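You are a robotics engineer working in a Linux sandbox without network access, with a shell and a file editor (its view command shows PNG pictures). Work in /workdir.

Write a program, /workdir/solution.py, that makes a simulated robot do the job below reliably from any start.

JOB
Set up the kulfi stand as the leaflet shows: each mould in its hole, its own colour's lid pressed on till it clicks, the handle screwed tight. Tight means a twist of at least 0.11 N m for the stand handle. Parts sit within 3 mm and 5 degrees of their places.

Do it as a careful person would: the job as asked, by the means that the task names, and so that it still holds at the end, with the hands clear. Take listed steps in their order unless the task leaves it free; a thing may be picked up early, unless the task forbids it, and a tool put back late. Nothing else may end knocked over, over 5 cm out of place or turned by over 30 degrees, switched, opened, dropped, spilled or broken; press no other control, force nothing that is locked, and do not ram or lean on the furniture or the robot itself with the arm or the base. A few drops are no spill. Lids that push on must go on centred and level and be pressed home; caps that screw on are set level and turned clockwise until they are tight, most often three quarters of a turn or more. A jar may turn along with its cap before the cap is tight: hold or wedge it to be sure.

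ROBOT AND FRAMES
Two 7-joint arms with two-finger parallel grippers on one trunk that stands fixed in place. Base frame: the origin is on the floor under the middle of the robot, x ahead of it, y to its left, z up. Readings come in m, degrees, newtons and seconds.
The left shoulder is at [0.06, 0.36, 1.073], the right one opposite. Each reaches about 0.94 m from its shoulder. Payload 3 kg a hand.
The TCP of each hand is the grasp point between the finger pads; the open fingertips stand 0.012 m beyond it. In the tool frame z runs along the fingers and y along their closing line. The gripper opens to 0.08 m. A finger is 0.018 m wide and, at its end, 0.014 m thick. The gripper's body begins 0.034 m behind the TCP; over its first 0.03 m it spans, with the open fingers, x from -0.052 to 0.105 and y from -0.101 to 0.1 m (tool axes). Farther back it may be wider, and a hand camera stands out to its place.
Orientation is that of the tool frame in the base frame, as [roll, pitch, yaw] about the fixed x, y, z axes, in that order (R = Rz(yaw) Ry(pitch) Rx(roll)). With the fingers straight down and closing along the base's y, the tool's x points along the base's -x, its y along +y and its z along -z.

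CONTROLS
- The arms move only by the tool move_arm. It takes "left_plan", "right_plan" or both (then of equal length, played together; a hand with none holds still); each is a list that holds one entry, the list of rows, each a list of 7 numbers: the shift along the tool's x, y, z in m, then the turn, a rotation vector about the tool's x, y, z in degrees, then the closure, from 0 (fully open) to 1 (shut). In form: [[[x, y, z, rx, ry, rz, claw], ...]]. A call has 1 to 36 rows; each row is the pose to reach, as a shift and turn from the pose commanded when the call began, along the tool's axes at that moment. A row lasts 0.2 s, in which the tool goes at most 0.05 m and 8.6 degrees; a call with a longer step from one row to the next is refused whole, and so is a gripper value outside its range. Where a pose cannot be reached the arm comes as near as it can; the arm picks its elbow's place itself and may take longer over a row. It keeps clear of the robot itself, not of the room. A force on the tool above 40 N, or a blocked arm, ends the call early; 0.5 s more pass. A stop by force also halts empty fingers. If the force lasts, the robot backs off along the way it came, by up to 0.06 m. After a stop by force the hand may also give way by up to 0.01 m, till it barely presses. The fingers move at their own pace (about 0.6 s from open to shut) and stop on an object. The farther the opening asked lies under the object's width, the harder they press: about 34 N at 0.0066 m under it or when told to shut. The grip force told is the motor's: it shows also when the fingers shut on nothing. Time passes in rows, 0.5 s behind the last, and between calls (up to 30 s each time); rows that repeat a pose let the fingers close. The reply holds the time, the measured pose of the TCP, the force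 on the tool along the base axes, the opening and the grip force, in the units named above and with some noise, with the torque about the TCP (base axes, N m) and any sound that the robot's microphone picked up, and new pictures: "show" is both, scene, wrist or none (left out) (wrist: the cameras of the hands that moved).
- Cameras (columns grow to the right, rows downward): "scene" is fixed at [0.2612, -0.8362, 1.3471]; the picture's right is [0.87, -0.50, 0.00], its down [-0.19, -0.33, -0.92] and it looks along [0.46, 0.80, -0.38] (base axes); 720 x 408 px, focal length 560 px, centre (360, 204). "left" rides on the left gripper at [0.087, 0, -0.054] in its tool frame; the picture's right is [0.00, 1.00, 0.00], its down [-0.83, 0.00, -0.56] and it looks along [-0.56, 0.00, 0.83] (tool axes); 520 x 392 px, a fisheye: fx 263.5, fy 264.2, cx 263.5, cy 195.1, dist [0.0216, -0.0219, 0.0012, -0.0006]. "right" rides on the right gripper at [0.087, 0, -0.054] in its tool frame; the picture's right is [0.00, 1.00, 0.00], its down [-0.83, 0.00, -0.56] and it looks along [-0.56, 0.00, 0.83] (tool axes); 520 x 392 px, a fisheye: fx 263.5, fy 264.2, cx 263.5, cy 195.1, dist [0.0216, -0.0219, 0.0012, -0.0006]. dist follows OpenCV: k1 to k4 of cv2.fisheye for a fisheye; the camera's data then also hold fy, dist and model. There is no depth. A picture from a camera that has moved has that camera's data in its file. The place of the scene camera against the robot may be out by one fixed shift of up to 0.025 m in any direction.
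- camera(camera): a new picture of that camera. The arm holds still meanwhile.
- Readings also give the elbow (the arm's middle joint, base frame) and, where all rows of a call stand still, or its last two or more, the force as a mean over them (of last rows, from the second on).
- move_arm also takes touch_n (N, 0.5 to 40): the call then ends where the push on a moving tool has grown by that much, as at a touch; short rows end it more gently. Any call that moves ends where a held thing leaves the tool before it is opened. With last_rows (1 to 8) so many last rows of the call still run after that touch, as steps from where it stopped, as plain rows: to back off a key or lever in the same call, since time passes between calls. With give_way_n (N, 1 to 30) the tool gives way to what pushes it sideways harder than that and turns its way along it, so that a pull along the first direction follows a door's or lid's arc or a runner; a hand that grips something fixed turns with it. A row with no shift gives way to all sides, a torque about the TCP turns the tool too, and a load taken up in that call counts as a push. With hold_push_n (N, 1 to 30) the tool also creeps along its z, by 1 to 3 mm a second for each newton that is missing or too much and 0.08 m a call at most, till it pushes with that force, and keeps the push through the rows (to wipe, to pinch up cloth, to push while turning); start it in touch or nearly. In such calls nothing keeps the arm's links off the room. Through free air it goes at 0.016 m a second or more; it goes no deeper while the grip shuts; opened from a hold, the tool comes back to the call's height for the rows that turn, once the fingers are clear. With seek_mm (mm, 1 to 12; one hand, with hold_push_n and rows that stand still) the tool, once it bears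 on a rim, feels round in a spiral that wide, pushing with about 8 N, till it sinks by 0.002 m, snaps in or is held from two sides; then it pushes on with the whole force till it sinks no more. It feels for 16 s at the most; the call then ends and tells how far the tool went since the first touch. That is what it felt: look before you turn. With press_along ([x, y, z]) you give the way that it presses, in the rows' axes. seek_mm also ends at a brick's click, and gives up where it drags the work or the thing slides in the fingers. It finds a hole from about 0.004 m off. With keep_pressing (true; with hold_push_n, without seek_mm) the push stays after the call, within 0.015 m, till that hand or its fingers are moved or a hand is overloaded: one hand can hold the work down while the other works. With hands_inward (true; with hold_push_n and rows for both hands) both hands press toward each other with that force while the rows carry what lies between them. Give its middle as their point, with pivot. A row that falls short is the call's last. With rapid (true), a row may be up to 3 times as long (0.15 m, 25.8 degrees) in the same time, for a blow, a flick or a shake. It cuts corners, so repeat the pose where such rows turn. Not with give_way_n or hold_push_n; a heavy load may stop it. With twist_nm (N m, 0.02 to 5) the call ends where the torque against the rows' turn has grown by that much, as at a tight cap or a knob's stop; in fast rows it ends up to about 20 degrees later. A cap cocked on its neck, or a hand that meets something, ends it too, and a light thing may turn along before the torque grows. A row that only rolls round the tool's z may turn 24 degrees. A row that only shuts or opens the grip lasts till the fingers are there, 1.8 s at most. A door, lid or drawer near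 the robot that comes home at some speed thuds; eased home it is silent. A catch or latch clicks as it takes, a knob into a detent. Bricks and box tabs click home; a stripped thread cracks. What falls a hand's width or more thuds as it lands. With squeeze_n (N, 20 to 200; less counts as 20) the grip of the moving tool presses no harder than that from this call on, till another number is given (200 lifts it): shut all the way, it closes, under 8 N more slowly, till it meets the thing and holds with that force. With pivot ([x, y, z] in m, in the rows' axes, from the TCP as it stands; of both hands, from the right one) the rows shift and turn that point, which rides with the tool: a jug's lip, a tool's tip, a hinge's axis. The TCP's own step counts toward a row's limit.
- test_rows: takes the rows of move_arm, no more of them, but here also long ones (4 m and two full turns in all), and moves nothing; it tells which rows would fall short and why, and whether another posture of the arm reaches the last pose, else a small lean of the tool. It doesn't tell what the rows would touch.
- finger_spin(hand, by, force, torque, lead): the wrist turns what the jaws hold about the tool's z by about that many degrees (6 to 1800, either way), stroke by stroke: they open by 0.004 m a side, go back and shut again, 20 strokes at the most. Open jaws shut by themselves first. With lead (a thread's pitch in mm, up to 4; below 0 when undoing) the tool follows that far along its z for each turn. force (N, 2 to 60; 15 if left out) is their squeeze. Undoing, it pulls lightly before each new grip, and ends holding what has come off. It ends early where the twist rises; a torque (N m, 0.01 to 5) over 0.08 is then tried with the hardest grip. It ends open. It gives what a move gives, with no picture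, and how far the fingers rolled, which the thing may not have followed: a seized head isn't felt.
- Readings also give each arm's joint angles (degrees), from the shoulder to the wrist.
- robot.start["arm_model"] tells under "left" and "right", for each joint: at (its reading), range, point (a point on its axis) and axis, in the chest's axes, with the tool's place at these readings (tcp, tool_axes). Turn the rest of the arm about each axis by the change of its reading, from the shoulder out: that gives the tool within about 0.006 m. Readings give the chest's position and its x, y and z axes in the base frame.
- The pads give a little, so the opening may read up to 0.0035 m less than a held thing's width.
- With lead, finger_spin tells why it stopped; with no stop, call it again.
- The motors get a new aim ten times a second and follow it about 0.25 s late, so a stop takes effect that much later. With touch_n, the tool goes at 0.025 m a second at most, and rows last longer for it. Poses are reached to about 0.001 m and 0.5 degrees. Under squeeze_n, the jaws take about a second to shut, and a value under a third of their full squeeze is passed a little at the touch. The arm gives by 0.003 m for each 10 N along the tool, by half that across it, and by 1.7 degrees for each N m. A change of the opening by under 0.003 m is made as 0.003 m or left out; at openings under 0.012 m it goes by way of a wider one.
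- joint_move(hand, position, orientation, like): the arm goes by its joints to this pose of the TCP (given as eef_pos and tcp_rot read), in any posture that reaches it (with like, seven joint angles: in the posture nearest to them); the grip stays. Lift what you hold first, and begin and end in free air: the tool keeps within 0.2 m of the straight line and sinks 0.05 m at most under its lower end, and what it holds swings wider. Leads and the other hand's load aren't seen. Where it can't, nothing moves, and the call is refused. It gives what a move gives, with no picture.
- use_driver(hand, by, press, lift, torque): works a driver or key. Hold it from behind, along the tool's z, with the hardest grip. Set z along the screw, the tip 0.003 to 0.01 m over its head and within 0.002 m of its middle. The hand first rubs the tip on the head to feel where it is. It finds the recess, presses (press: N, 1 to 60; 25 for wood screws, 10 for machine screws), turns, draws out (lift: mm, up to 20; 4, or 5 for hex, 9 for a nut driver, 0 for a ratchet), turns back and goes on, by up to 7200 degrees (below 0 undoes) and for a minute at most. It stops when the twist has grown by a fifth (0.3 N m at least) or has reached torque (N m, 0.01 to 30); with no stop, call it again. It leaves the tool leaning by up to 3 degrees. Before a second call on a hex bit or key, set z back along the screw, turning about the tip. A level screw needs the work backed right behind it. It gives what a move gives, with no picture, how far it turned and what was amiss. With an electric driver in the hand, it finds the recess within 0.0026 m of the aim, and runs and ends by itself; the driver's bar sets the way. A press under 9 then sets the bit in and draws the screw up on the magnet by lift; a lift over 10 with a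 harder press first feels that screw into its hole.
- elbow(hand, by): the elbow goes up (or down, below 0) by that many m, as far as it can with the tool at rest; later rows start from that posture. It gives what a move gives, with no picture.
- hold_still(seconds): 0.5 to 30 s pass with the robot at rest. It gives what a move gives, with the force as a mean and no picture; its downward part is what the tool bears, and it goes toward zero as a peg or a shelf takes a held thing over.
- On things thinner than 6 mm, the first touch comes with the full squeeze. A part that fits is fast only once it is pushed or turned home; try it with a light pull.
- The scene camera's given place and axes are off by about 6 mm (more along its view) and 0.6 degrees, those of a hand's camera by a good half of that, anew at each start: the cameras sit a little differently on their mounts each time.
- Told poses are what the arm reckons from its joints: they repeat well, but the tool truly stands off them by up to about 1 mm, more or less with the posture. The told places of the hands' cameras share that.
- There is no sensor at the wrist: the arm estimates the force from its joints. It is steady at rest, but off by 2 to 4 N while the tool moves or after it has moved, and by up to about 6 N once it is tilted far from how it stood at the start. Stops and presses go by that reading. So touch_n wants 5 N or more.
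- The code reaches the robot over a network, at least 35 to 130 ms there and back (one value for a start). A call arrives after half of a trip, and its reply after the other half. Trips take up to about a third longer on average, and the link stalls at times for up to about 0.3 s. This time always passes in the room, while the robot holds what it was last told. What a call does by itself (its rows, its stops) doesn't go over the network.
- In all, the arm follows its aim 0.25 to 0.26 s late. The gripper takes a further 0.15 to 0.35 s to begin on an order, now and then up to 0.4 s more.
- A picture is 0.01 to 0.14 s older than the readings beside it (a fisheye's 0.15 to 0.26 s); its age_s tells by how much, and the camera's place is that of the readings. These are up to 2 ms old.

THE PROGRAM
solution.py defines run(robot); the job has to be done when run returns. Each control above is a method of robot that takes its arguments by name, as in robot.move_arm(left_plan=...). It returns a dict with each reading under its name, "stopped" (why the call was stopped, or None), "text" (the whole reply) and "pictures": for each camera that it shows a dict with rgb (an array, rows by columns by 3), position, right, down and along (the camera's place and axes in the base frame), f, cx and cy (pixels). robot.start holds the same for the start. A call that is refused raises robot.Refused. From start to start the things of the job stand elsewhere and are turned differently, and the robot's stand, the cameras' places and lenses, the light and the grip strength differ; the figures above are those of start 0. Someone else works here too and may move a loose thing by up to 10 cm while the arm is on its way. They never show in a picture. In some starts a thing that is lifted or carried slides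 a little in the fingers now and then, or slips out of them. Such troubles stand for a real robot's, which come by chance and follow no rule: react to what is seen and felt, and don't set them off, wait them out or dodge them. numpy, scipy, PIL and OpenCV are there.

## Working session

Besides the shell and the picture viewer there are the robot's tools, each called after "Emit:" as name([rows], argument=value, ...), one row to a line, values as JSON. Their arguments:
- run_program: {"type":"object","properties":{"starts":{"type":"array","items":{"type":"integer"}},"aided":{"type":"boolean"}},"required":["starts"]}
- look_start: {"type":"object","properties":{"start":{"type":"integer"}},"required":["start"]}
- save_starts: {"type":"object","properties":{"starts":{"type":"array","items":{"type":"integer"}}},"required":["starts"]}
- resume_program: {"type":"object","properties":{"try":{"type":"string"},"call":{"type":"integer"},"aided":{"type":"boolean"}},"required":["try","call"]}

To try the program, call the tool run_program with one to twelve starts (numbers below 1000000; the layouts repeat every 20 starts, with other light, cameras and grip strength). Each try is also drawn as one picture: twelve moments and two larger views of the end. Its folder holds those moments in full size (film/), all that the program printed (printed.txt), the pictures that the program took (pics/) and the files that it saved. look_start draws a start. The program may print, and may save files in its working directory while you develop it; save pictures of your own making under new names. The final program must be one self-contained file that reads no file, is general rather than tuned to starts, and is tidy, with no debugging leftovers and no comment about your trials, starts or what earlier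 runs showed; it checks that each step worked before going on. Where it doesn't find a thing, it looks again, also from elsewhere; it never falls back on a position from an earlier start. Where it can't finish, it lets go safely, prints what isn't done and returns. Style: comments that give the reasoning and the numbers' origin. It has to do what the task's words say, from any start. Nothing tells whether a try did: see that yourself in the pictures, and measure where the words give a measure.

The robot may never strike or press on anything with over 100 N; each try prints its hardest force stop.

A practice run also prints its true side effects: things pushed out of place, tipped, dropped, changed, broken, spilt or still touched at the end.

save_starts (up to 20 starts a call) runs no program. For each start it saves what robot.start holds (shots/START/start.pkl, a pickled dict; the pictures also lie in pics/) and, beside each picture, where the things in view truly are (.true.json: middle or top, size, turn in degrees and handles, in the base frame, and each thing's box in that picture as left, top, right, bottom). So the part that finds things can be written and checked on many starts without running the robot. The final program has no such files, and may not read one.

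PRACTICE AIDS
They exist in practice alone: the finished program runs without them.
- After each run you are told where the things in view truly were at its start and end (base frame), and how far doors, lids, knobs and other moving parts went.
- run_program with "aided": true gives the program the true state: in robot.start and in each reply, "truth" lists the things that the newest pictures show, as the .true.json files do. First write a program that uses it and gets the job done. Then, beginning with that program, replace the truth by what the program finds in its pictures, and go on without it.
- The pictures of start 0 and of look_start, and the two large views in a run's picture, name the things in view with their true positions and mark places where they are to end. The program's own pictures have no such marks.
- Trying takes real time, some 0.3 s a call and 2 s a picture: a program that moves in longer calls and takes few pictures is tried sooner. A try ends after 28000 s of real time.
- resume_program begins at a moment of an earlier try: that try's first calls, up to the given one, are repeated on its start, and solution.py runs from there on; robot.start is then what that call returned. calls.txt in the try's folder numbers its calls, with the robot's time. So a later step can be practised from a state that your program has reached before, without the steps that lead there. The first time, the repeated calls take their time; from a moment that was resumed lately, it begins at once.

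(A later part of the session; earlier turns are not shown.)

```bash
cd /workdir && ls && wc -l src/* dev/wrap.py && cat dev/build.sh && cat dev/wrap.py && cat src/a_geom.py
```

```text
dev
pics
runs
shots
solution.py
src
start0
v
  170 src/a_geom.py
  325 src/b_vision.py
  163 src/c_arm.py
  493 src/d_job.py
   70 dev/wrap.py
 1221 total
cd /workdir; cat src/a_geom.py src/b_vision.py src/c_arm.py src/d_job.py > /tmp/core.py
if [ "$1" = final ]; then cp /tmp/core.py solution.py; else cat /tmp/core.py dev/wrap.py $1 > solution.py; fi
python3 -c "import solution" && wc -l solution.py; rm -rf __pycache__


# ======================= development logging (not part of the final program)
import sys as _sys, pickle as _pickle, traceback as _tb, functools as _ft
_LOG=[]; _TXT=[]; _STATE={'t':0,'truth':None,'calls':0}
def _r(v,k=1e3,n=1): return np.round(np.asarray(v)*k,n).tolist()
def _say(*a): _TXT.append('%6.1f #%d '%(_STATE['t'],_STATE['calls'])+' '.join(map(str,a)))
def _who():
    f=_sys._getframe(2); n=[]
    while f:
        if type(f.f_locals.get('self')).__name__=='Job' and f.f_code.co_name not in('work','attempt','w'): n.append(f.f_code.co_name)
        f=f.f_back
    return '/'.join(n[::-1])
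_NAMES={'mould':'%s kulfi mould','lid':'%s mould lid'}
def _true(kind,colour,at):
    T=[t for t in _STATE['truth'] or [] if t['name']==(_NAMES[kind]%colour if kind in _NAMES else {'handle':'stand handle','stand':'kulfi stand'}[kind])]
    return min(T,key=lambda t:np.linalg.norm(np.array(t['centre'])-at)) if T else None
def _err(kind,colour,pose):
    c=pose.backed({'mould':.044,'lid':.0085,'handle':.0375,'stand':.035}[kind]).at; t=_true(kind,colour,c)
    return '' if t is None else 'err %s tilt %.1f/%s'%(_r(c-t['centre']),angle_between(pose.axis,Z),t.get('tilt'))
class _Robot:
    def __init__(s,r): s._r=r; s.start=r.start; s.Refused=r.Refused
    def __getattr__(s,name):
        def call(**kw):
            rep=getattr(s._r,name)(**kw); _STATE['calls']+=1; _STATE['t']=rep.get('time',_STATE['t']); _STATE['truth']=rep.get('truth')
            h='left' if 'left_plan' in kw or kw.get('hand')=='left' else 'right'
            extra=[l for l in rep['text'].split('\n') if l.strip() and not l.startswith(('left_','right_','chest','time','pictures'))]
            o={k:v for k,v in kw.items() if k not in('left_plan','right_plan','show','press_along')}
            if h+'_eef_pos' in rep: _say('   ',h[0],_who(),len(kw.get(h+'_plan',[[]])[0]),o or '',_r(rep[h+'_eef_pos']),rep[h+'_tcp_rot'],'w',rep[h+'_grip_width'],'F',rep[h+'_ft_force'],'T',rep[h+'_ft_torque'][2],'q',_r(rep[h+'_joint angles'],1,0),*extra)
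            return rep
        return call
def _patch(cls,name,after):
    f=getattr(cls,name)
    def w(self,*a,**k):
        pre=(a[1].held.pose if name=='track_held' else None); r=f(self,*a,**k); after(self,r,pre,*a,**k); return r
    setattr(cls,name,w)
def _view(self,v,pre):
    pic={k:(cv2.imencode('.png',x)[1] if k=='rgb' else x) for k,x in v.picture.items()}; J=_STATE['job']; P=lambda p:None if p is None else (p.at,p.axes)
    _LOG.append(dict(who=_who(),call=_STATE['calls'],hand=self.name,pic=pic,tool=P(v.tool),width=self.width,mount=P(self.mount_error),truth=_STATE['truth'],stand=P(J.stand),seated=dict(J.seated),
        held={a.name:(a.held.kind,a.held.colour,P(a.held.pose),P(a.pose)) for a in J.arms if a.held},loose=[(p.kind,p.colour,P(p.pose)) for p in J.loose]))
    _say('VIEW',len(_LOG)-1,self.name,_who())
_patch(Arm,'view',_view)
def _follow(self,r,pre,goals,**k):
    _TXT[-1]+=' miss %s'%_r(self.pose.at-goals[-1].at)
_patch(Arm,'follow',_follow)
_fit=fit
def fit(*a,**k):
    r=_fit(*a,**k); _STATE['fit']=r; return r
_patch(Job,'track_stand',lambda s,r,p,*a:_say('STAND q %.2f moved %.1f'%(_STATE['fit'][0],r*1e3),_err('stand','',s.stand),'yaw %.1f'%bearing(s.stand.axes[:,0])))
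def _held(s,r,pre,view,h):
    q,p=_STATE['fit']; loc=h.pose.inverse()@p
    _say('HELD',h.held.kind,'q %.2f'%q,'change',_r(loc.at-pre.at),'%.1f'%(np.cross(pre.axis,loc.axis)[1]*57.3),'| fit',_err(h.held.kind,h.held.colour,p),'| prior',_err(h.held.kind,h.held.colour,h.pose@pre),'' if h.held.pose is not pre else 'kept')
_patch(Job,'track_held',_held)
_patch(Job,'shows_seated',lambda s,r,p,v,hole,kind:_say('SEATED',hole,kind,r,'q %.2f'%_STATE['fit'][0],_r(_STATE['fit'][1].at-hole_pose(s.stand,hole,SEATED_TOP[kind]).at)))
_patch(Job,'plan_pick',lambda s,r,p,arm,part,*a:_say('PICK',arm.name,part.kind,part.colour,'merit %.1f'%(r[0]*1e3),_r(Rotation.from_matrix(r[1].axes@hand_axes(0,0).T).as_euler('ZYX',degrees=True),1,0),_err(part.kind,part.colour,part.pose)))
_patch(Job,'plan_place',lambda s,r,p,arm,kind,hole,*a:_say('PLACE',arm.name,kind,hole,'merit %.1f'%(r[0]*1e3),'yaw %.0f'%bearing(-r[1].axes[:,0]),'lean',r[2]))
_patch(Job,'calibrate_camera',lambda s,r,p,arm:_say('CAL',arm.name,_r(arm.mount_error.at),_r(Rotation.from_matrix(arm.mount_error.axes).as_rotvec(),57.3,2),_err('stand','',s.stand)))
_patch(Job,'survey',lambda s,r,p:_say('LOOSE',[(q.kind[0]+q.colour[0],_r(q.pose.at,1e3,0)) for q in s.loose]))
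_init=Job.__init__
def _i(s,r): _init(s,r); _STATE['job']=s
Job.__init__=_i
_print=print
def print(*a): _say('PRINT',*a); _print('%.0f'%_STATE['t'],*a)
_run=run
def run(robot):
    _STATE['truth']=robot.start.get('truth')
    try: _run(_Robot(robot))
    except Exception: _print(_tb.format_exc()[-700:]); _say(_tb.format_exc())
    finally:
        open('log.txt','w').write('\n'.join(_TXT)+'\n'); _pickle.dump(_LOG,open('views.pkl','wb'))
"""Set up the kulfi stand: six moulds, their six lids, then the handle.

The moulds lie on their sides, so one hand picks each up by its cone and offers it to the other,
which takes it by the neck and lowers it into its hole. Lids and handle go straight to the stand.
Everything is found by fitting the outline of its shape to the hand cameras' pictures, just before
it is used. Lengths are in m, angles in degrees, forces in N, all in the base frame.
"""
from dataclasses import dataclass
from functools import cached_property
from itertools import product

import cv2
import numpy as np
from scipy.ndimage import gaussian_filter1d
from scipy.spatial.transform import Rotation

X, Y, Z = np.eye(3)

# The leaflet's plan, hole by hole, anticlockwise seen from above and starting with the far left
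# hole (30 degrees left of straight ahead). Its steps 2 and 4 deal with the first three holes of
# ORDER, steps 3 and 5 with the other three, and step 6 is the handle.
PLAN = ("pink", "green", "orange", "pink", "green", "orange")
FIRST_HOLE = 30
ORDER = (0, 5, 4, 3, 2, 1)

# Measured sizes of the worktop, the trays and the stand.
WORKTOP = 0.860
TRAY_FLOOR = WORKTOP + 0.004
PLATE_TOP = WORKTOP + 0.082
PLATE_RADIUS = 0.089
HOLE_RING = 0.060
HOLE_RADIUS = 0.0202

# Measured shapes. Each is a stack of truncated cones (from, to, radius at from, radius at to)
# along the part's axis, with zero at the face that is on top when the part is in its place.
SHAPES = {
    "mould": ((-0.088, -0.018, 0.011, 0.0192), (-0.018, -0.014, 0.0225, 0.0225), (-0.014, 0.0, 0.019, 0.019)),
    "lid": ((-0.017, -0.0015, 0.023, 0.023), (-0.0015, 0.0, 0.023, 0.021)),
    "handle": ((-0.075, -0.065, 0.012, 0.012), (-0.065, -0.057, 0.012, 0.007), (-0.057, -0.021, 0.007, 0.007),
               (-0.021, -0.004, 0.0155, 0.0155), (-0.004, 0.0, 0.0155, 0.012)),
}
KNOB_SHAPE = SHAPES["handle"][3:]
STAND_SHAPE = ((-0.082, 0.0, PLATE_RADIUS, PLATE_RADIUS),)
# How far each part's top stands over the plate when it is home, and what shows of it there.
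SEATED_TOP = {"mould": 0.018, "lid": 0.021, "handle": 0.075}
SEATED_SHAPES = {"mould": SHAPES["mould"][1:], "lid": ((-0.021, -0.017, 0.0225, 0.0225), *SHAPES["lid"]),
                 "handle": SHAPES["handle"]}
# A mould on its side rests on tip and flange, which raises its axis by this angle.
MOULD_SLOPE = 9
HUES = {"pink": 340, "orange": 30, "green": 101}


class Setback(Exception):
    """A step went wrong in a way that a fresh attempt may put right."""


# ---------------------------------------------------------------------------------- geometry

def unit(v):
    return v / (np.linalg.norm(v, axis=-1, keepdims=True) + 1e-12)


def turn(axis, degrees):
    return Rotation.from_rotvec(np.multiply(axis, degrees), degrees=True).as_matrix()


def heading(degrees):
    a = np.radians(degrees)
    return np.stack([np.cos(a), np.sin(a), np.zeros_like(a)], -1)


def bearing(v):
    return np.degrees(np.arctan2(v[1], v[0]))


def wrapped(degrees, period=360):
    return (degrees + period / 2) % period - period / 2


def angle_between(a, b):
    return np.degrees(np.arctan2(np.linalg.norm(np.cross(a, b)), a @ b))


def swing(a, b):
    """The smallest rotation that takes direction a to direction b."""
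    return turn(unit(np.cross(a, b)), angle_between(a, b))


def hand_axes(yaw, lean):
    """Fingers down, leaning towards the heading yaw, with the camera on the side they lean from."""
    return turn(Z, yaw) @ turn(Y, 180 - lean)


@dataclass(eq=False)
class Pose:
    at: np.ndarray
    axes: np.ndarray

    @property
    def axis(self):
        return self.axes[:, 2]

    def __matmul__(self, other):
        return Pose(self.at + self.axes @ other.at, self.axes @ other.axes)

    def inverse(self):
        return Pose(-self.axes.T @ self.at, self.axes.T)

    def shifted(self, by):
        return Pose(self.at + by, self.axes)

    def backed(self, by):
        return self.shifted(-by * self.axis)

    def raised_to(self, height):
        return self.shifted(max(0, height - self.at[2]) * Z)

    def nudged(self, step):
        """Moved by step[:3] and turned about its own place by the rotation vector step[3:] (radians)."""
        return Pose(self.at + step[:3], Rotation.from_rotvec(step[3:]).as_matrix() @ self.axes)

    def local(self, points):
        return (points - self.at) @ self.axes

    def world(self, points):
        return self.at + points @ self.axes.T

    def distance(self, other):
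        return np.linalg.norm(self.at - other.at)


ORIGIN = Pose(np.zeros(3), np.eye(3))


def pointing(at, axis=Z):
    """A pose for a round thing, of which only the place and the axis matter."""
    side = unit(np.cross(X if abs(axis[0]) < 0.9 else Y, axis))
    return Pose(np.array(at, float), np.column_stack([side, np.cross(axis, side), axis]))


def pierces(shape, pose, eye, points, upto=np.inf):
    """Tell which sight lines from the eye through the points meet a shape; upto=1 ends them at the points."""
    e, d = pose.local(eye), (points - eye) @ pose.axes
    rise = np.where(abs(d[..., 2]) < 1e-9, 1e-9, d[..., 2])
    met = np.zeros(rise.shape, bool)
    for s0, s1, r0, r1 in shape:
        # Within a cone's slab, (distance from the axis)^2 - radius^2 is a parabola along the line.
        slope = (r1 - r0) / (s1 - s0)
        ends = (s0 - e[2]) / rise, (s1 - e[2]) / rise
        first, last = np.maximum(np.minimum(*ends), 0), np.minimum(np.maximum(*ends), upto)
        r = r0 + slope * (e[2] - s0)
        a = (d[..., :2] ** 2).sum(-1) - (slope * rise) ** 2
        b = d[..., :2] @ e[:2] - slope * rise * r
        c = e[:2] @ e[:2] - r * r
        for t in (first, last, np.clip(-b / (a + 1e-15), first, last)):
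            met |= (first < last) & (a * t * t + 2 * b * t + c < 0)
    return met


def gap(shape, pose, points):
    """The distance of each point from a shape, below zero inside it."""
    p = pose.local(points)
    off_axis, along = np.hypot(p[..., 0], p[..., 1]), p[..., 2]
    gaps = []
    for s0, s1, r0, r1 in shape:
        a, b = off_axis - np.interp(along, (s0, s1), (r0, r1)), np.maximum(s0 - along, along - s1)
        gaps.append(np.where((a > 0) & (b > 0), np.hypot(a, b), np.maximum(a, b)))
    return np.min(gaps, axis=0)
```

```bash
cd /workdir && cat src/b_vision.py
```

```text
# ------------------------------------------------------------------------------------ vision

class View:
    """A hand camera's picture, with the pose of the tool and the shapes of the hand that are in the way."""

    def __init__(self, picture, tool, screens, mount_error=ORIGIN):
        self.picture, self.tool, self.screens = picture, tool, screens
        self.told = Pose(np.array(picture["position"]),
                         np.column_stack([picture[k] for k in ("right", "down", "along")]))
        self.camera = self.told @ mount_error
        self.focal = np.array([picture["f"], picture["fy"]])
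        self.centre = np.array([picture["cx"], picture["cy"]])
        self.maps = {}

    @property
    def eye(self):
        return self.camera.at

    def pixels(self, points):
        """OpenCV's fisheye model."""
        p = self.camera.local(points)
        r = np.hypot(p[..., 0], p[..., 1]) + 1e-12
        t = np.arctan2(r, p[..., 2])
        bent = t * np.polyval([*self.picture["dist"][::-1], 1], np.minimum(t, 1.5) ** 2)
        return self.centre + self.focal * p[..., :2] * (bent / r)[..., None]

    def shows(self, points, screens=()):
        # The picture is black beyond about one focal length from its centre.
        uv = self.pixels(points)
        shown = ((uv > 3) & (uv < np.array(self.picture["rgb"].shape[1::-1]) - 4)).all(-1)
        shown &= np.linalg.norm(uv - self.centre, axis=-1) < 0.96 * self.focal[0]
        for shape, pose in (*self.screens, *screens):
            shown &= ~pierces(shape, pose, self.eye, points, upto=1)
        return shown

    def sample(self, image, points):
        uv = self.pixels(points).astype(np.float32)
        return cv2.remap(image, uv[..., 0], uv[..., 1], cv2.INTER_LINEAR)

    @cached_property
    def smooth(self):
        return cv2.GaussianBlur(self.picture["rgb"].astype(np.float32), (0, 0), 0.7)

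    def strength(self, colour):
        """How much of a colour each pixel has. Being linear in the light, it keeps blurred edges in place."""
        if colour not in self.maps:
            r, g, b = np.moveaxis(self.smooth, -1, 0)
            chroma = (r - (g + b) / 2) + 0.866j * (g - b)
            if colour == "white":
                value = (r + g + b) / 3 - abs(chroma)
            else:
                chroma = chroma * np.exp(-1j * np.radians(HUES[colour]))
                value = np.maximum(chroma.real - abs(chroma.imag), 0)
            self.maps[colour] = value.astype(np.float32)
        return self.maps[colour]

    def likeness(self, colour):
        """From 0 to 1, how surely each pixel has the colour, in light or shade."""
        if colour == "white":
            return np.clip(self.strength(colour) / 140, 0, 1)
        # The granite is a dull orange, so the orange parts (saturation over 0.6) get a higher bar.
        least = 0.40 if colour == "orange" else 0.15
        return np.clip((self.strength(colour) / (self.smooth.max(-1) + 15) - least) / 0.12, 0, 1)


def silhouette(shape, pose, eye):
    """Points on a shape's outline as seen from the eye, and the outward direction at each."""
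    e = pose.local(eye)
    points, tangents = [], []
    for s0, s1, r0, r1 in shape:
        for s, r in ((s0, r0), (s1, r1)):
            out = heading(np.linspace(0, 360, int(r * 3000), endpoint=False))
            points.append(r * out + s * Z)
            tangents.append(np.cross(Z, out))
        slope = (r1 - r0) / (s1 - s0)
        graze = (r0 + slope * (e[2] - s0)) / (np.hypot(e[0], e[1]) + 1e-9)
        if abs(graze) < 1:
            s = np.arange(s0 + 0.001, s1, 0.002)[:, None]
            for side in (-1, 1):
                out = heading(bearing(e) + side * np.degrees(np.arccos(graze)))
                points.append((r0 + slope * (s - s0)) * out + s * Z)
                tangents.append(np.tile(Z + slope * out, (len(s), 1)))
    # Of all these rims and flanks, the outline is what has the shape on one side only.
    points = pose.world(np.vstack(points))
    normals = unit(np.cross(np.vstack(tangents) @ pose.axes.T, points - eye))
    ahead, behind = (pierces(shape, pose, eye, points + k * normals) for k in (0.0002, -0.0002))
    normals[ahead] *= -1
    return points[ahead != behind], normals[ahead != behind]


def circle(pose, radius, eye, count):
    out = heading(np.linspace(0, 360, count, endpoint=False)) @ pose.axes.T
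    points = pose.at + radius * out
    normals = unit(np.cross(np.cross(pose.axis, out), points - eye))
    return points, normals * np.sign((normals * out).sum(-1))[:, None]


def hole_pose(stand, hole, height=0.0):
    """The pose that far over a hole's middle; hole None is the stud in the middle of the plate."""
    return stand @ ORIGIN.shifted(height * Z + (0 if hole is None else HOLE_RING * heading(60 * hole)))


def seated_solids(stand, seated):
    return {hole: (SEATED_SHAPES[kind], hole_pose(stand, hole, SEATED_TOP[kind])) for hole, kind in seated.items()}


def find_edges(view, colour, points, normals, span):
    """Search across an outline, span pixels each way, for the step down from the thing's colour.

    Gives the step's offset, a weight for its clearness and the size of a pixel there.
    """
    pixel = np.linalg.norm(points - view.eye, axis=-1) / view.focal[0]
    if not len(points):
        return pixel, pixel, pixel
    steps = np.arange(-span - 2, span + 2.01, 0.25)
    lines = points[:, None] + (pixel[:, None] * steps)[..., None] * normals[:, None]
    fall = -4 * gaussian_filter1d(view.sample(view.strength(colour), lines), 3, axis=1, order=1, mode="nearest")
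    peak = np.zeros(fall.shape, bool)
    peak[:, 1:-1] = (fall[:, 1:-1] >= fall[:, :-2]) & (fall[:, 1:-1] > fall[:, 2:])
    score = np.where(peak & (abs(steps) <= span), fall * np.exp(-0.5 * (steps / span) ** 2), 0)
    best = np.clip(score.argmax(1), 1, len(steps) - 2)
    before, top, after = (fall[np.arange(len(points)), best + k] for k in (-1, 0, 1))
    offset = steps[best] + 0.25 * np.clip(0.5 * (after - before) / (2 * top - before - after + 1e-9), -1, 1)
    # Grain makes slopes of up to 1.5 grey levels a pixel.
    weight = np.where(score.max(1) > 0, np.clip((top - 1.5) / 6, 0, 1), 0)
    return offset * pixel, weight, pixel


def part_outline(view, shape, colour, screens=()):
    """The visible outline of one part as a function of its pose, in the form that fit() takes."""
    def outline(pose):
        points, normals = silhouette(shape, pose, view.eye)
        shown = view.shows(points, screens)
        return [(colour, points[shown], normals[shown])]
    return outline


def stand_outline(view, seated, screens=()):
    """The same for the stand: its rim, its empty holes and the parts that are in it."""
    def outline(pose):
        solids = seated_solids(pose, seated)
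        rings = [circle(pose, PLATE_RADIUS, view.eye, 120)]
        for hole in set(range(6)) - set(seated):
            points, normals = circle(hole_pose(pose, hole), HOLE_RADIUS, view.eye, 45)
            rings.append((points, -normals))
        points, normals = (np.vstack(column) for column in zip(*rings))
        shown = view.shows(points, (*screens, *solids.values()))
        pieces = [("white", points[shown], normals[shown])]
        for hole in set(seated) - {None}:
            others = [solid for k, solid in solids.items() if k != hole]
            pieces += part_outline(view, solids[hole][0], PLAN[hole], (*screens, *others))(solids[hole][1])
        return pieces
    return outline


def measure(view, pieces, span):
    """For all pieces of an outline: points, normals, and what find_edges gives for them."""
    found = [(points, normals, *find_edges(view, colour, points, normals, span)) for colour, points, normals in pieces]
    return (np.concatenate(column) for column in zip(*found))


def agreement(view, pieces, within=0.001):
    """The share of an outline that has an edge in the picture within a small distance or 1.5 pixels."""
    _, _, offsets, weights, pixel = measure(view, pieces, 4)
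    if len(offsets) < 20:
        return 0.0
    return float(np.mean((weights > 0.2) & (abs(offsets) < np.maximum(within, 1.5 * pixel))))


def motion_rows(points, normals, about):
    """How far a small shift and turn carries each point along its normal."""
    return np.hstack([normals, np.cross(points - about, normals)])


def robust_step(rows, offsets, weights, scale, prior_rows, prior_offsets):
    """Least squares that gives up on edges lying more than a few times scale from the rest."""
    step = np.zeros(rows.shape[1])
    for soften in (4, 2, 1, 1):
        w = weights / (1 + ((rows @ step - offsets) / (soften * scale)) ** 2) ** 2 / (2 * scale) ** 2
        step = np.linalg.solve((rows.T * w) @ rows + prior_rows.T @ prior_rows,
                               (rows.T * w) @ offsets + prior_rows.T @ prior_offsets)
    return step


def fit(view, outline, guess, leeway, frame=ORIGIN.axes, spans=(12, 8, 4, 3, 2)):
    """Pull an outline onto the picture's edges; gives the agreement and the pose.

    leeway is how far the guess may be off along and about the three axes of frame.
    """
    prior = np.kron(np.eye(2), frame.T) / np.r_[leeway[:3], np.radians(leeway[3:])][:, None]
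    pose, moved = guess, np.zeros(6)
    for span in spans:
        points, normals, offsets, weights, pixel = measure(view, outline(pose), span)
        step = robust_step(motion_rows(points, normals, pose.at), offsets, weights, pixel * max(0.7, span / 4),
                           prior, -prior @ moved)
        pose, moved = pose.nudged(step), moved + step
    return agreement(view, outline(pose)), pose


def best_fit(fits):
    return max(fits, key=lambda found: found[0], default=(0.0, None))


def calibrate(views, stand):
    """Find how a hand's camera sits on its mount from views of the empty stand at different hand angles.

    The unknowns are the mount's error (6), the stand's pose (6) and the arm's own error in each
    view (3). Gives the worst agreement, the mount's error and the stand's pose.
    """
    leeway = np.r_[[0.004] * 3, np.radians([0.4] * 3), 0.02, 0.02, 0.0003, np.radians([0.05, 0.05, 10]),
                   [0.0004] * (3 * len(views))]
    error, moved = ORIGIN, np.zeros(len(leeway))
    for span in (14, 10, 6, 4, 2, 2):
        blocks, scores = [], []
        for k, view in enumerate(views):
            own = slice(12 + 3 * k, 15 + 3 * k)
            view.camera = view.told @ error
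            pieces = stand_outline(view, {})(stand.shifted(moved[own]))
            points, normals, *edges = measure(view, pieces, span)
            rows = np.zeros((len(points), len(leeway)))
            rows[:, :6] = -motion_rows(view.camera.local(points), normals @ view.camera.axes, 0)
            rows[:, 6:12] = motion_rows(points, normals, stand.at)
            rows[:, own] = normals
            blocks.append((rows, *edges))
            scores.append(agreement(view, pieces))
        rows, offsets, weights, pixel = (np.concatenate(column) for column in zip(*blocks))
        step = robust_step(rows, offsets, weights, pixel * max(0.7, span / 4), np.diag(1 / leeway), -moved / leeway)
        error, stand, moved = error @ ORIGIN.nudged(step[:6]), stand.nudged(step[6:12]), moved + step
    return min(scores), error, stand


CELL = 0.002


def grid(centre, half):
    steps = np.arange(-round(half / CELL), round(half / CELL) + 1) * CELL
    return centre + steps[:, None, None] * X + steps[None, :, None] * Y


def footprint(shape, pose, half):
    """Which cells of a grid round the origin a shape covers when seen from straight above."""
    return pierces(shape, pose, 100 * Z, grid(np.zeros(3), half))


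def spots(view, likeness, centre, half, footprints, least, most):
    """Where one of the footprints matches the picture laid onto the level plane through centre.

    Gives the best few as (place, index of the footprint). The match is the likeness inside the
    footprint less that in a band 4 to 10 mm outside it.
    """
    cells = grid(centre, half)
    plane = view.sample(likeness, cells)
    scores = []
    for inside in footprints:
        away = cv2.distanceTransform((~inside).astype(np.uint8), cv2.DIST_L2, 3)
        band = (away >= 2) & (away <= 5)
        scores.append(cv2.filter2D(plane, -1, (inside / inside.sum() - band / band.sum()).astype(np.float32)))
    score, which = np.max(scores, axis=0), np.argmax(scores, axis=0)
    peaks = np.argwhere((score >= cv2.dilate(score, np.ones((15, 15), np.uint8))) & (score > least))
    return [(cells[p], which[p]) for p in sorted(map(tuple, peaks), key=lambda p: -score[p])[:most]]


STAND_LEEWAY = (0.01, 0.01, 0.0003, 0.05, 0.05, 10)


def search_stand(view, near, half, seated, screens=()):
    """Search for the stand round a pose, turned by less than half the angle between two holes."""
    poses = [Pose(np.zeros(3), turn(Z, by) @ near.axes) for by in range(-30, 30, 5)]
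    footprints = [footprint(STAND_SHAPE, ORIGIN, 0.1) for _ in poses]
    for plate, pose in zip(footprints, poses):
        for hole in set(range(6)) - set(seated):
            plate &= ~footprint(((-0.01, 0, HOLE_RADIUS, HOLE_RADIUS),), hole_pose(pose, hole), 0.1)
    likeness = np.max([view.likeness(colour) for colour in ("white", *(HUES if seated else ()))], axis=0)
    outline = stand_outline(view, seated, screens)
    return best_fit(fit(view, outline, poses[k].shifted(at + 0 * Z), STAND_LEEWAY)
                    for at, k in spots(view, likeness, near.at, half, footprints, 0.1, 6))


def resting_poses(kind):
    """How a loose part lies, with its middle at the origin, and how high that is over what it lies on."""
    if kind == "mould":
        axes = [turn(Z, yaw) @ turn(Y, -MOULD_SLOPE) @ X for yaw in range(0, 360, 15)]
        return [pointing(0.044 * axis, axis) for axis in axes], 0.018
    if kind == "lid":
        return [pointing(0.005 * Z)], 0.012
    return [pointing(0.008 * Z)], 0.068


def stands_out(view, pieces):
    """The share of an outline that has the part's colour 3 mm inside it and not 3 mm outside."""
    (colour, points, normals), = pieces
    if len(points) < 20:
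        return 0.0
    inside, outside = view.sample(view.likeness(colour), points + np.multiply.outer((-0.003, 0.003), normals))
    bar = 0.65 * max(np.median(inside), 0.6)
    return float(np.mean((inside > bar) & (outside < bar)))


def fit_loose(view, kind, colour, guess):
    """Fit a part that rests on the worktop or a tray, so that its height and tilt are nearly known."""
    # The handle's white foot is lost against its white holder, so only the knob is fitted.
    outline = part_outline(view, KNOB_SHAPE if kind == "handle" else SHAPES[kind], colour)
    score, pose = fit(view, outline, guess, (0.01, 0.01, 0.0015, 0.3, 0.3, 10))
    if kind != "handle":
        return stands_out(view, outline(pose)), pose
    # Under a true knob there is a white stem, which in shade is still 0.4 times as bright.
    stem = view.sample(view.strength(colour), pose.world(np.linspace(0, -0.07, 15)[None, :, None] * Z))
    return min(score, stands_out(view, outline(pose))) * (stem.min() > 0.35 * stem.max()), pose


def search_loose(view, kind, colour, centre, half):
    """The loose parts of one kind and colour that the view shows round a place, best first."""
    poses, height = resting_poses(kind)
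    footprints = [footprint(SHAPES[kind], pose, 0.062) for pose in poses]
    centre = np.r_[centre[:2], TRAY_FLOOR + height]
    fits = [fit_loose(view, kind, colour, poses[k].shifted(at))
            for at, k in spots(view, view.likeness(colour), centre, half, footprints, 0.2, 12)]
    found = [pose for score, pose in sorted(fits, key=lambda f: -f[0]) if score > 0.66]
    if kind == "lid":
        # From above, the wide end of a mould looks much like a lid.
        moulds = search_loose(view, "mould", colour, centre, half + 0.04)
        found = [pose for pose in found if all(gap(SHAPES["mould"], mould, pose.at) > 0.01 for mould in moulds)]
    return found
```

```bash
cd /workdir && cat src/c_arm.py
```

```text
# -------------------------------------------------------------------------------------- arms

FULL_OPENING = 0.08
# A little under the 0.05 m and 8.6 degrees that a row may have.
ROW_SHIFT, ROW_TURN, MOST_ROWS = 0.04, 7.5, 36
# The arm gives by 0.003 m for each 10 N along the tool.
GIVE = 0.0003
# From the arm's model: the wrist lies 0.207 m behind the TCP and 0.088 m to the side of the tool's
# axis, and gets 0.719 m from the shoulder at most. Some is kept in hand against a straight elbow.
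WRIST_BACK, WRIST_ASIDE, REACH = 0.207, 0.088, 0.703
# With the TCP at this height, a hand and the longest part (0.088 m) pass over the filled stand.
TRAVEL_HEIGHT = PLATE_TOP + 0.118


def hand_points(opening):
    """Points on the hand's outside in tool axes, from the gripper's data: palm, camera and fingers."""
    palm = product((-0.022, 0, 0.022), np.linspace(-0.101, 0.101, 21), (-0.034,))
    ends = product((-0.022, 0, 0.022), (-0.101, 0.101), (-0.045, -0.056, -0.07, -0.09))
    camera = product((0.085, 0.105), (-0.016, 0.016), (-0.034,))
    edges = [side * (opening / 2 + depth) for side in (-1, 1) for depth in (0, 0.007, 0.014)]
    fingers = product((-0.009, 0, 0.009), edges, (0.012, 0.004, -0.004, -0.012))
    return np.array([*palm, *ends, *camera, (-0.052, 0, -0.064), *fingers])


@dataclass(eq=False)
class Part:
    """A mould, a lid or the handle; its pose is in tool axes while a hand holds it."""
    kind: str
    colour: str
    pose: Pose

    @property
    def shape(self):
        return SHAPES[self.kind]


class Arm:
    def __init__(self, robot, name):
        self.robot, self.name = robot, name
        self.side = 1 if name == "left" else -1
        self.shoulder = np.array([0.06, 0.36 * self.side, 1.073])
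        self.mount_error = ORIGIN
        self.held = None
        self.read(robot.start)
        self.aim, self.opening = self.pose, FULL_OPENING

    def read(self, reply):
        axes = Rotation.from_euler("xyz", reply[f"{self.name}_tcp_rot"], degrees=True).as_matrix()
        self.pose = Pose(np.array(reply[f"{self.name}_eef_pos"]), axes)
        self.width = reply[f"{self.name}_grip_width"]
        self.force = np.array(reply[f"{self.name}_ft_force"])
        self.torque = np.array(reply[f"{self.name}_ft_torque"])
        self.reply = reply

    def view(self):
        """The picture in the latest reply. The fingers and the palm hide part of it."""
        finger, palm = ((-0.05, 0.014, 0.022, 0.012),), ((-0.1, 0.1, 0.036, 0.036),)
        screens = [(finger, self.pose @ ORIGIN.shifted(side * (self.width / 2 + 0.014) * Y)) for side in (-1, 1)]
        screens.append((palm, self.pose @ pointing(-0.064 * Z, Y)))
        return View(self.reply["pictures"][self.name], self.pose, screens, self.mount_error)

    def overreach(self, pose):
        """By how much a pose is too far away, below zero if it is not."""
        v = pose.backed(WRIST_BACK).at - self.shoulder
        along = v @ pose.axis
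        return np.hypot(np.linalg.norm(v - along * pose.axis) - WRIST_ASIDE, along) - REACH

    def azimuth(self, at):
        return bearing(at - self.shoulder)

    def overturn(self, pose):
        """By how much the last joint would pass its stop, 119 degrees outwards of the arm's direction."""
        return self.side * wrapped(bearing(np.cross(pose.axes[:, 1], Z)) - self.azimuth(pose.at)) - 110

    def reachable(self, pose):
        """The pose, drawn in towards the shoulder as far as need be."""
        while self.overreach(pose) > 0.005:
            pose = pose.shifted(0.005 * unit((self.shoulder - pose.at) * (1, 1, 0)))
        return pose

    def play(self, rows, show="none", **options):
        """Run rows of shift and turn; tells whether the call was stopped."""
        closure = float(1 - self.opening / FULL_OPENING)
        plan = [[*map(float, row), closure] for row in rows]
        try:
            self.read(self.robot.move_arm(**{f"{self.name}_plan": [plan]}, show=show, **options))
        except self.robot.Refused as refusal:
            raise Setback(f"a move of the {self.name} arm was refused: {refusal}") from refusal
        # Every part is at least 0.022 m wide where it can be held.
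        if self.held and self.width < 0.018:
            part, self.held, self.aim = self.held, None, self.pose
            raise Setback(f"the {part.colour} {part.kind} slipped out of the {self.name} hand")
        return bool(self.reply["stopped"])

    def follow(self, goals, step=ROW_SHIFT, rest=0, show="none", **options):
        """Go through poses in straight lines; tells whether the arm was stopped on the way."""
        poses = [self.aim]
        for goal in goals:
            start = poses[-1]
            spin = Rotation.from_matrix(start.axes.T @ goal.axes).as_rotvec(degrees=True)
            count = int(max(goal.distance(start) / step, np.linalg.norm(spin) / ROW_TURN)) + 1
            poses += [Pose(start.at + (goal.at - start.at) * k / count, start.axes @ turn(spin, k / count))
                      for k in range(1, count + 1)]
        poses = poses[1:] + poses[-1:] * rest
        for first in range(0, len(poses), MOST_ROWS):
            batch, back = poses[first:first + MOST_ROWS], self.aim.inverse()
            rows = [[*(back @ p).at, *Rotation.from_matrix((back @ p).axes).as_rotvec(degrees=True)] for p in batch]
            stopped = self.play(rows, show if first + MOST_ROWS >= len(poses) else "none", **options)
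            # Rows count from the commanded pose, which is not told: it is tracked here and pulled
            # towards the readings, and after a stop or a shortfall it is where the tool is.
            miss = self.pose.at - batch[-1].at
            if stopped or np.linalg.norm(miss) > 0.003 or angle_between(self.pose.axis, batch[-1].axis) > 1.5:
                self.aim = self.pose
            else:
                spin = Rotation.from_matrix(self.pose.axes @ batch[-1].axes.T).as_rotvec()
                self.aim = batch[-1].nudged(0.5 * np.r_[miss, spin])
            if stopped:
                return True
        return False

    def move(self, *goals, opening=None, **options):
        """Go through free air."""
        self.opening = self.opening if opening is None else opening
        if self.follow(goals, **options):
            raise Setback(f"the {self.name} arm was stopped: {self.reply['stopped']}")
        if self.pose.distance(goals[-1]) > 0.015 or angle_between(self.pose.axis, goals[-1].axis) > 5:
            raise Setback(f"the {self.name} arm fell short")

    def route(self, goal):
        """Up, across and down to a pose."""
        if np.linalg.norm((goal.at - self.aim.at)[:2]) < 0.03 and angle_between(goal.axes[:, 1], self.aim.axes[:, 1]) < 20:
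            return [goal]
        return [self.reachable(pose.raised_to(TRAVEL_HEIGHT)) for pose in (self.aim, goal)
                if pose.at[2] < TRAVEL_HEIGHT - 0.005] + [goal]

    def look(self, *goals, opening=None):
        """Go through poses and take a picture. It is up to 0.26 s old, so the arm first rests for two rows."""
        self.move(*(goals or [self.aim]), opening=opening, rest=2, show="wrist")
        return self.view()

    def feel(self, goal, force, step=0.005):
        """Go towards a pose until something is touched; tells whether it was."""
        return self.follow([goal], step=step, touch_n=force)

    def grip(self, opening, **options):
        self.opening = opening
        self.play([np.zeros(6)] * 2, **options)

    def press(self, force, rows, **options):
        """Push straight down through the rows; tells whether the call was stopped."""
        down = -Z @ self.aim.axes
        stopped = self.play(rows, hold_push_n=force, press_along=[*map(float, down)], **options)
        self.aim = self.pose if stopped else self.pose.shifted(-force * GIVE * Z)
        return stopped

    def ease(self):
        """Take the push off, so that the hand does not sink when it opens."""
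        self.follow([self.pose])

    def heard(self, *sounds):
        return any("heard" in line and sound in line for line in self.reply["text"].splitlines() for sound in sounds)
```

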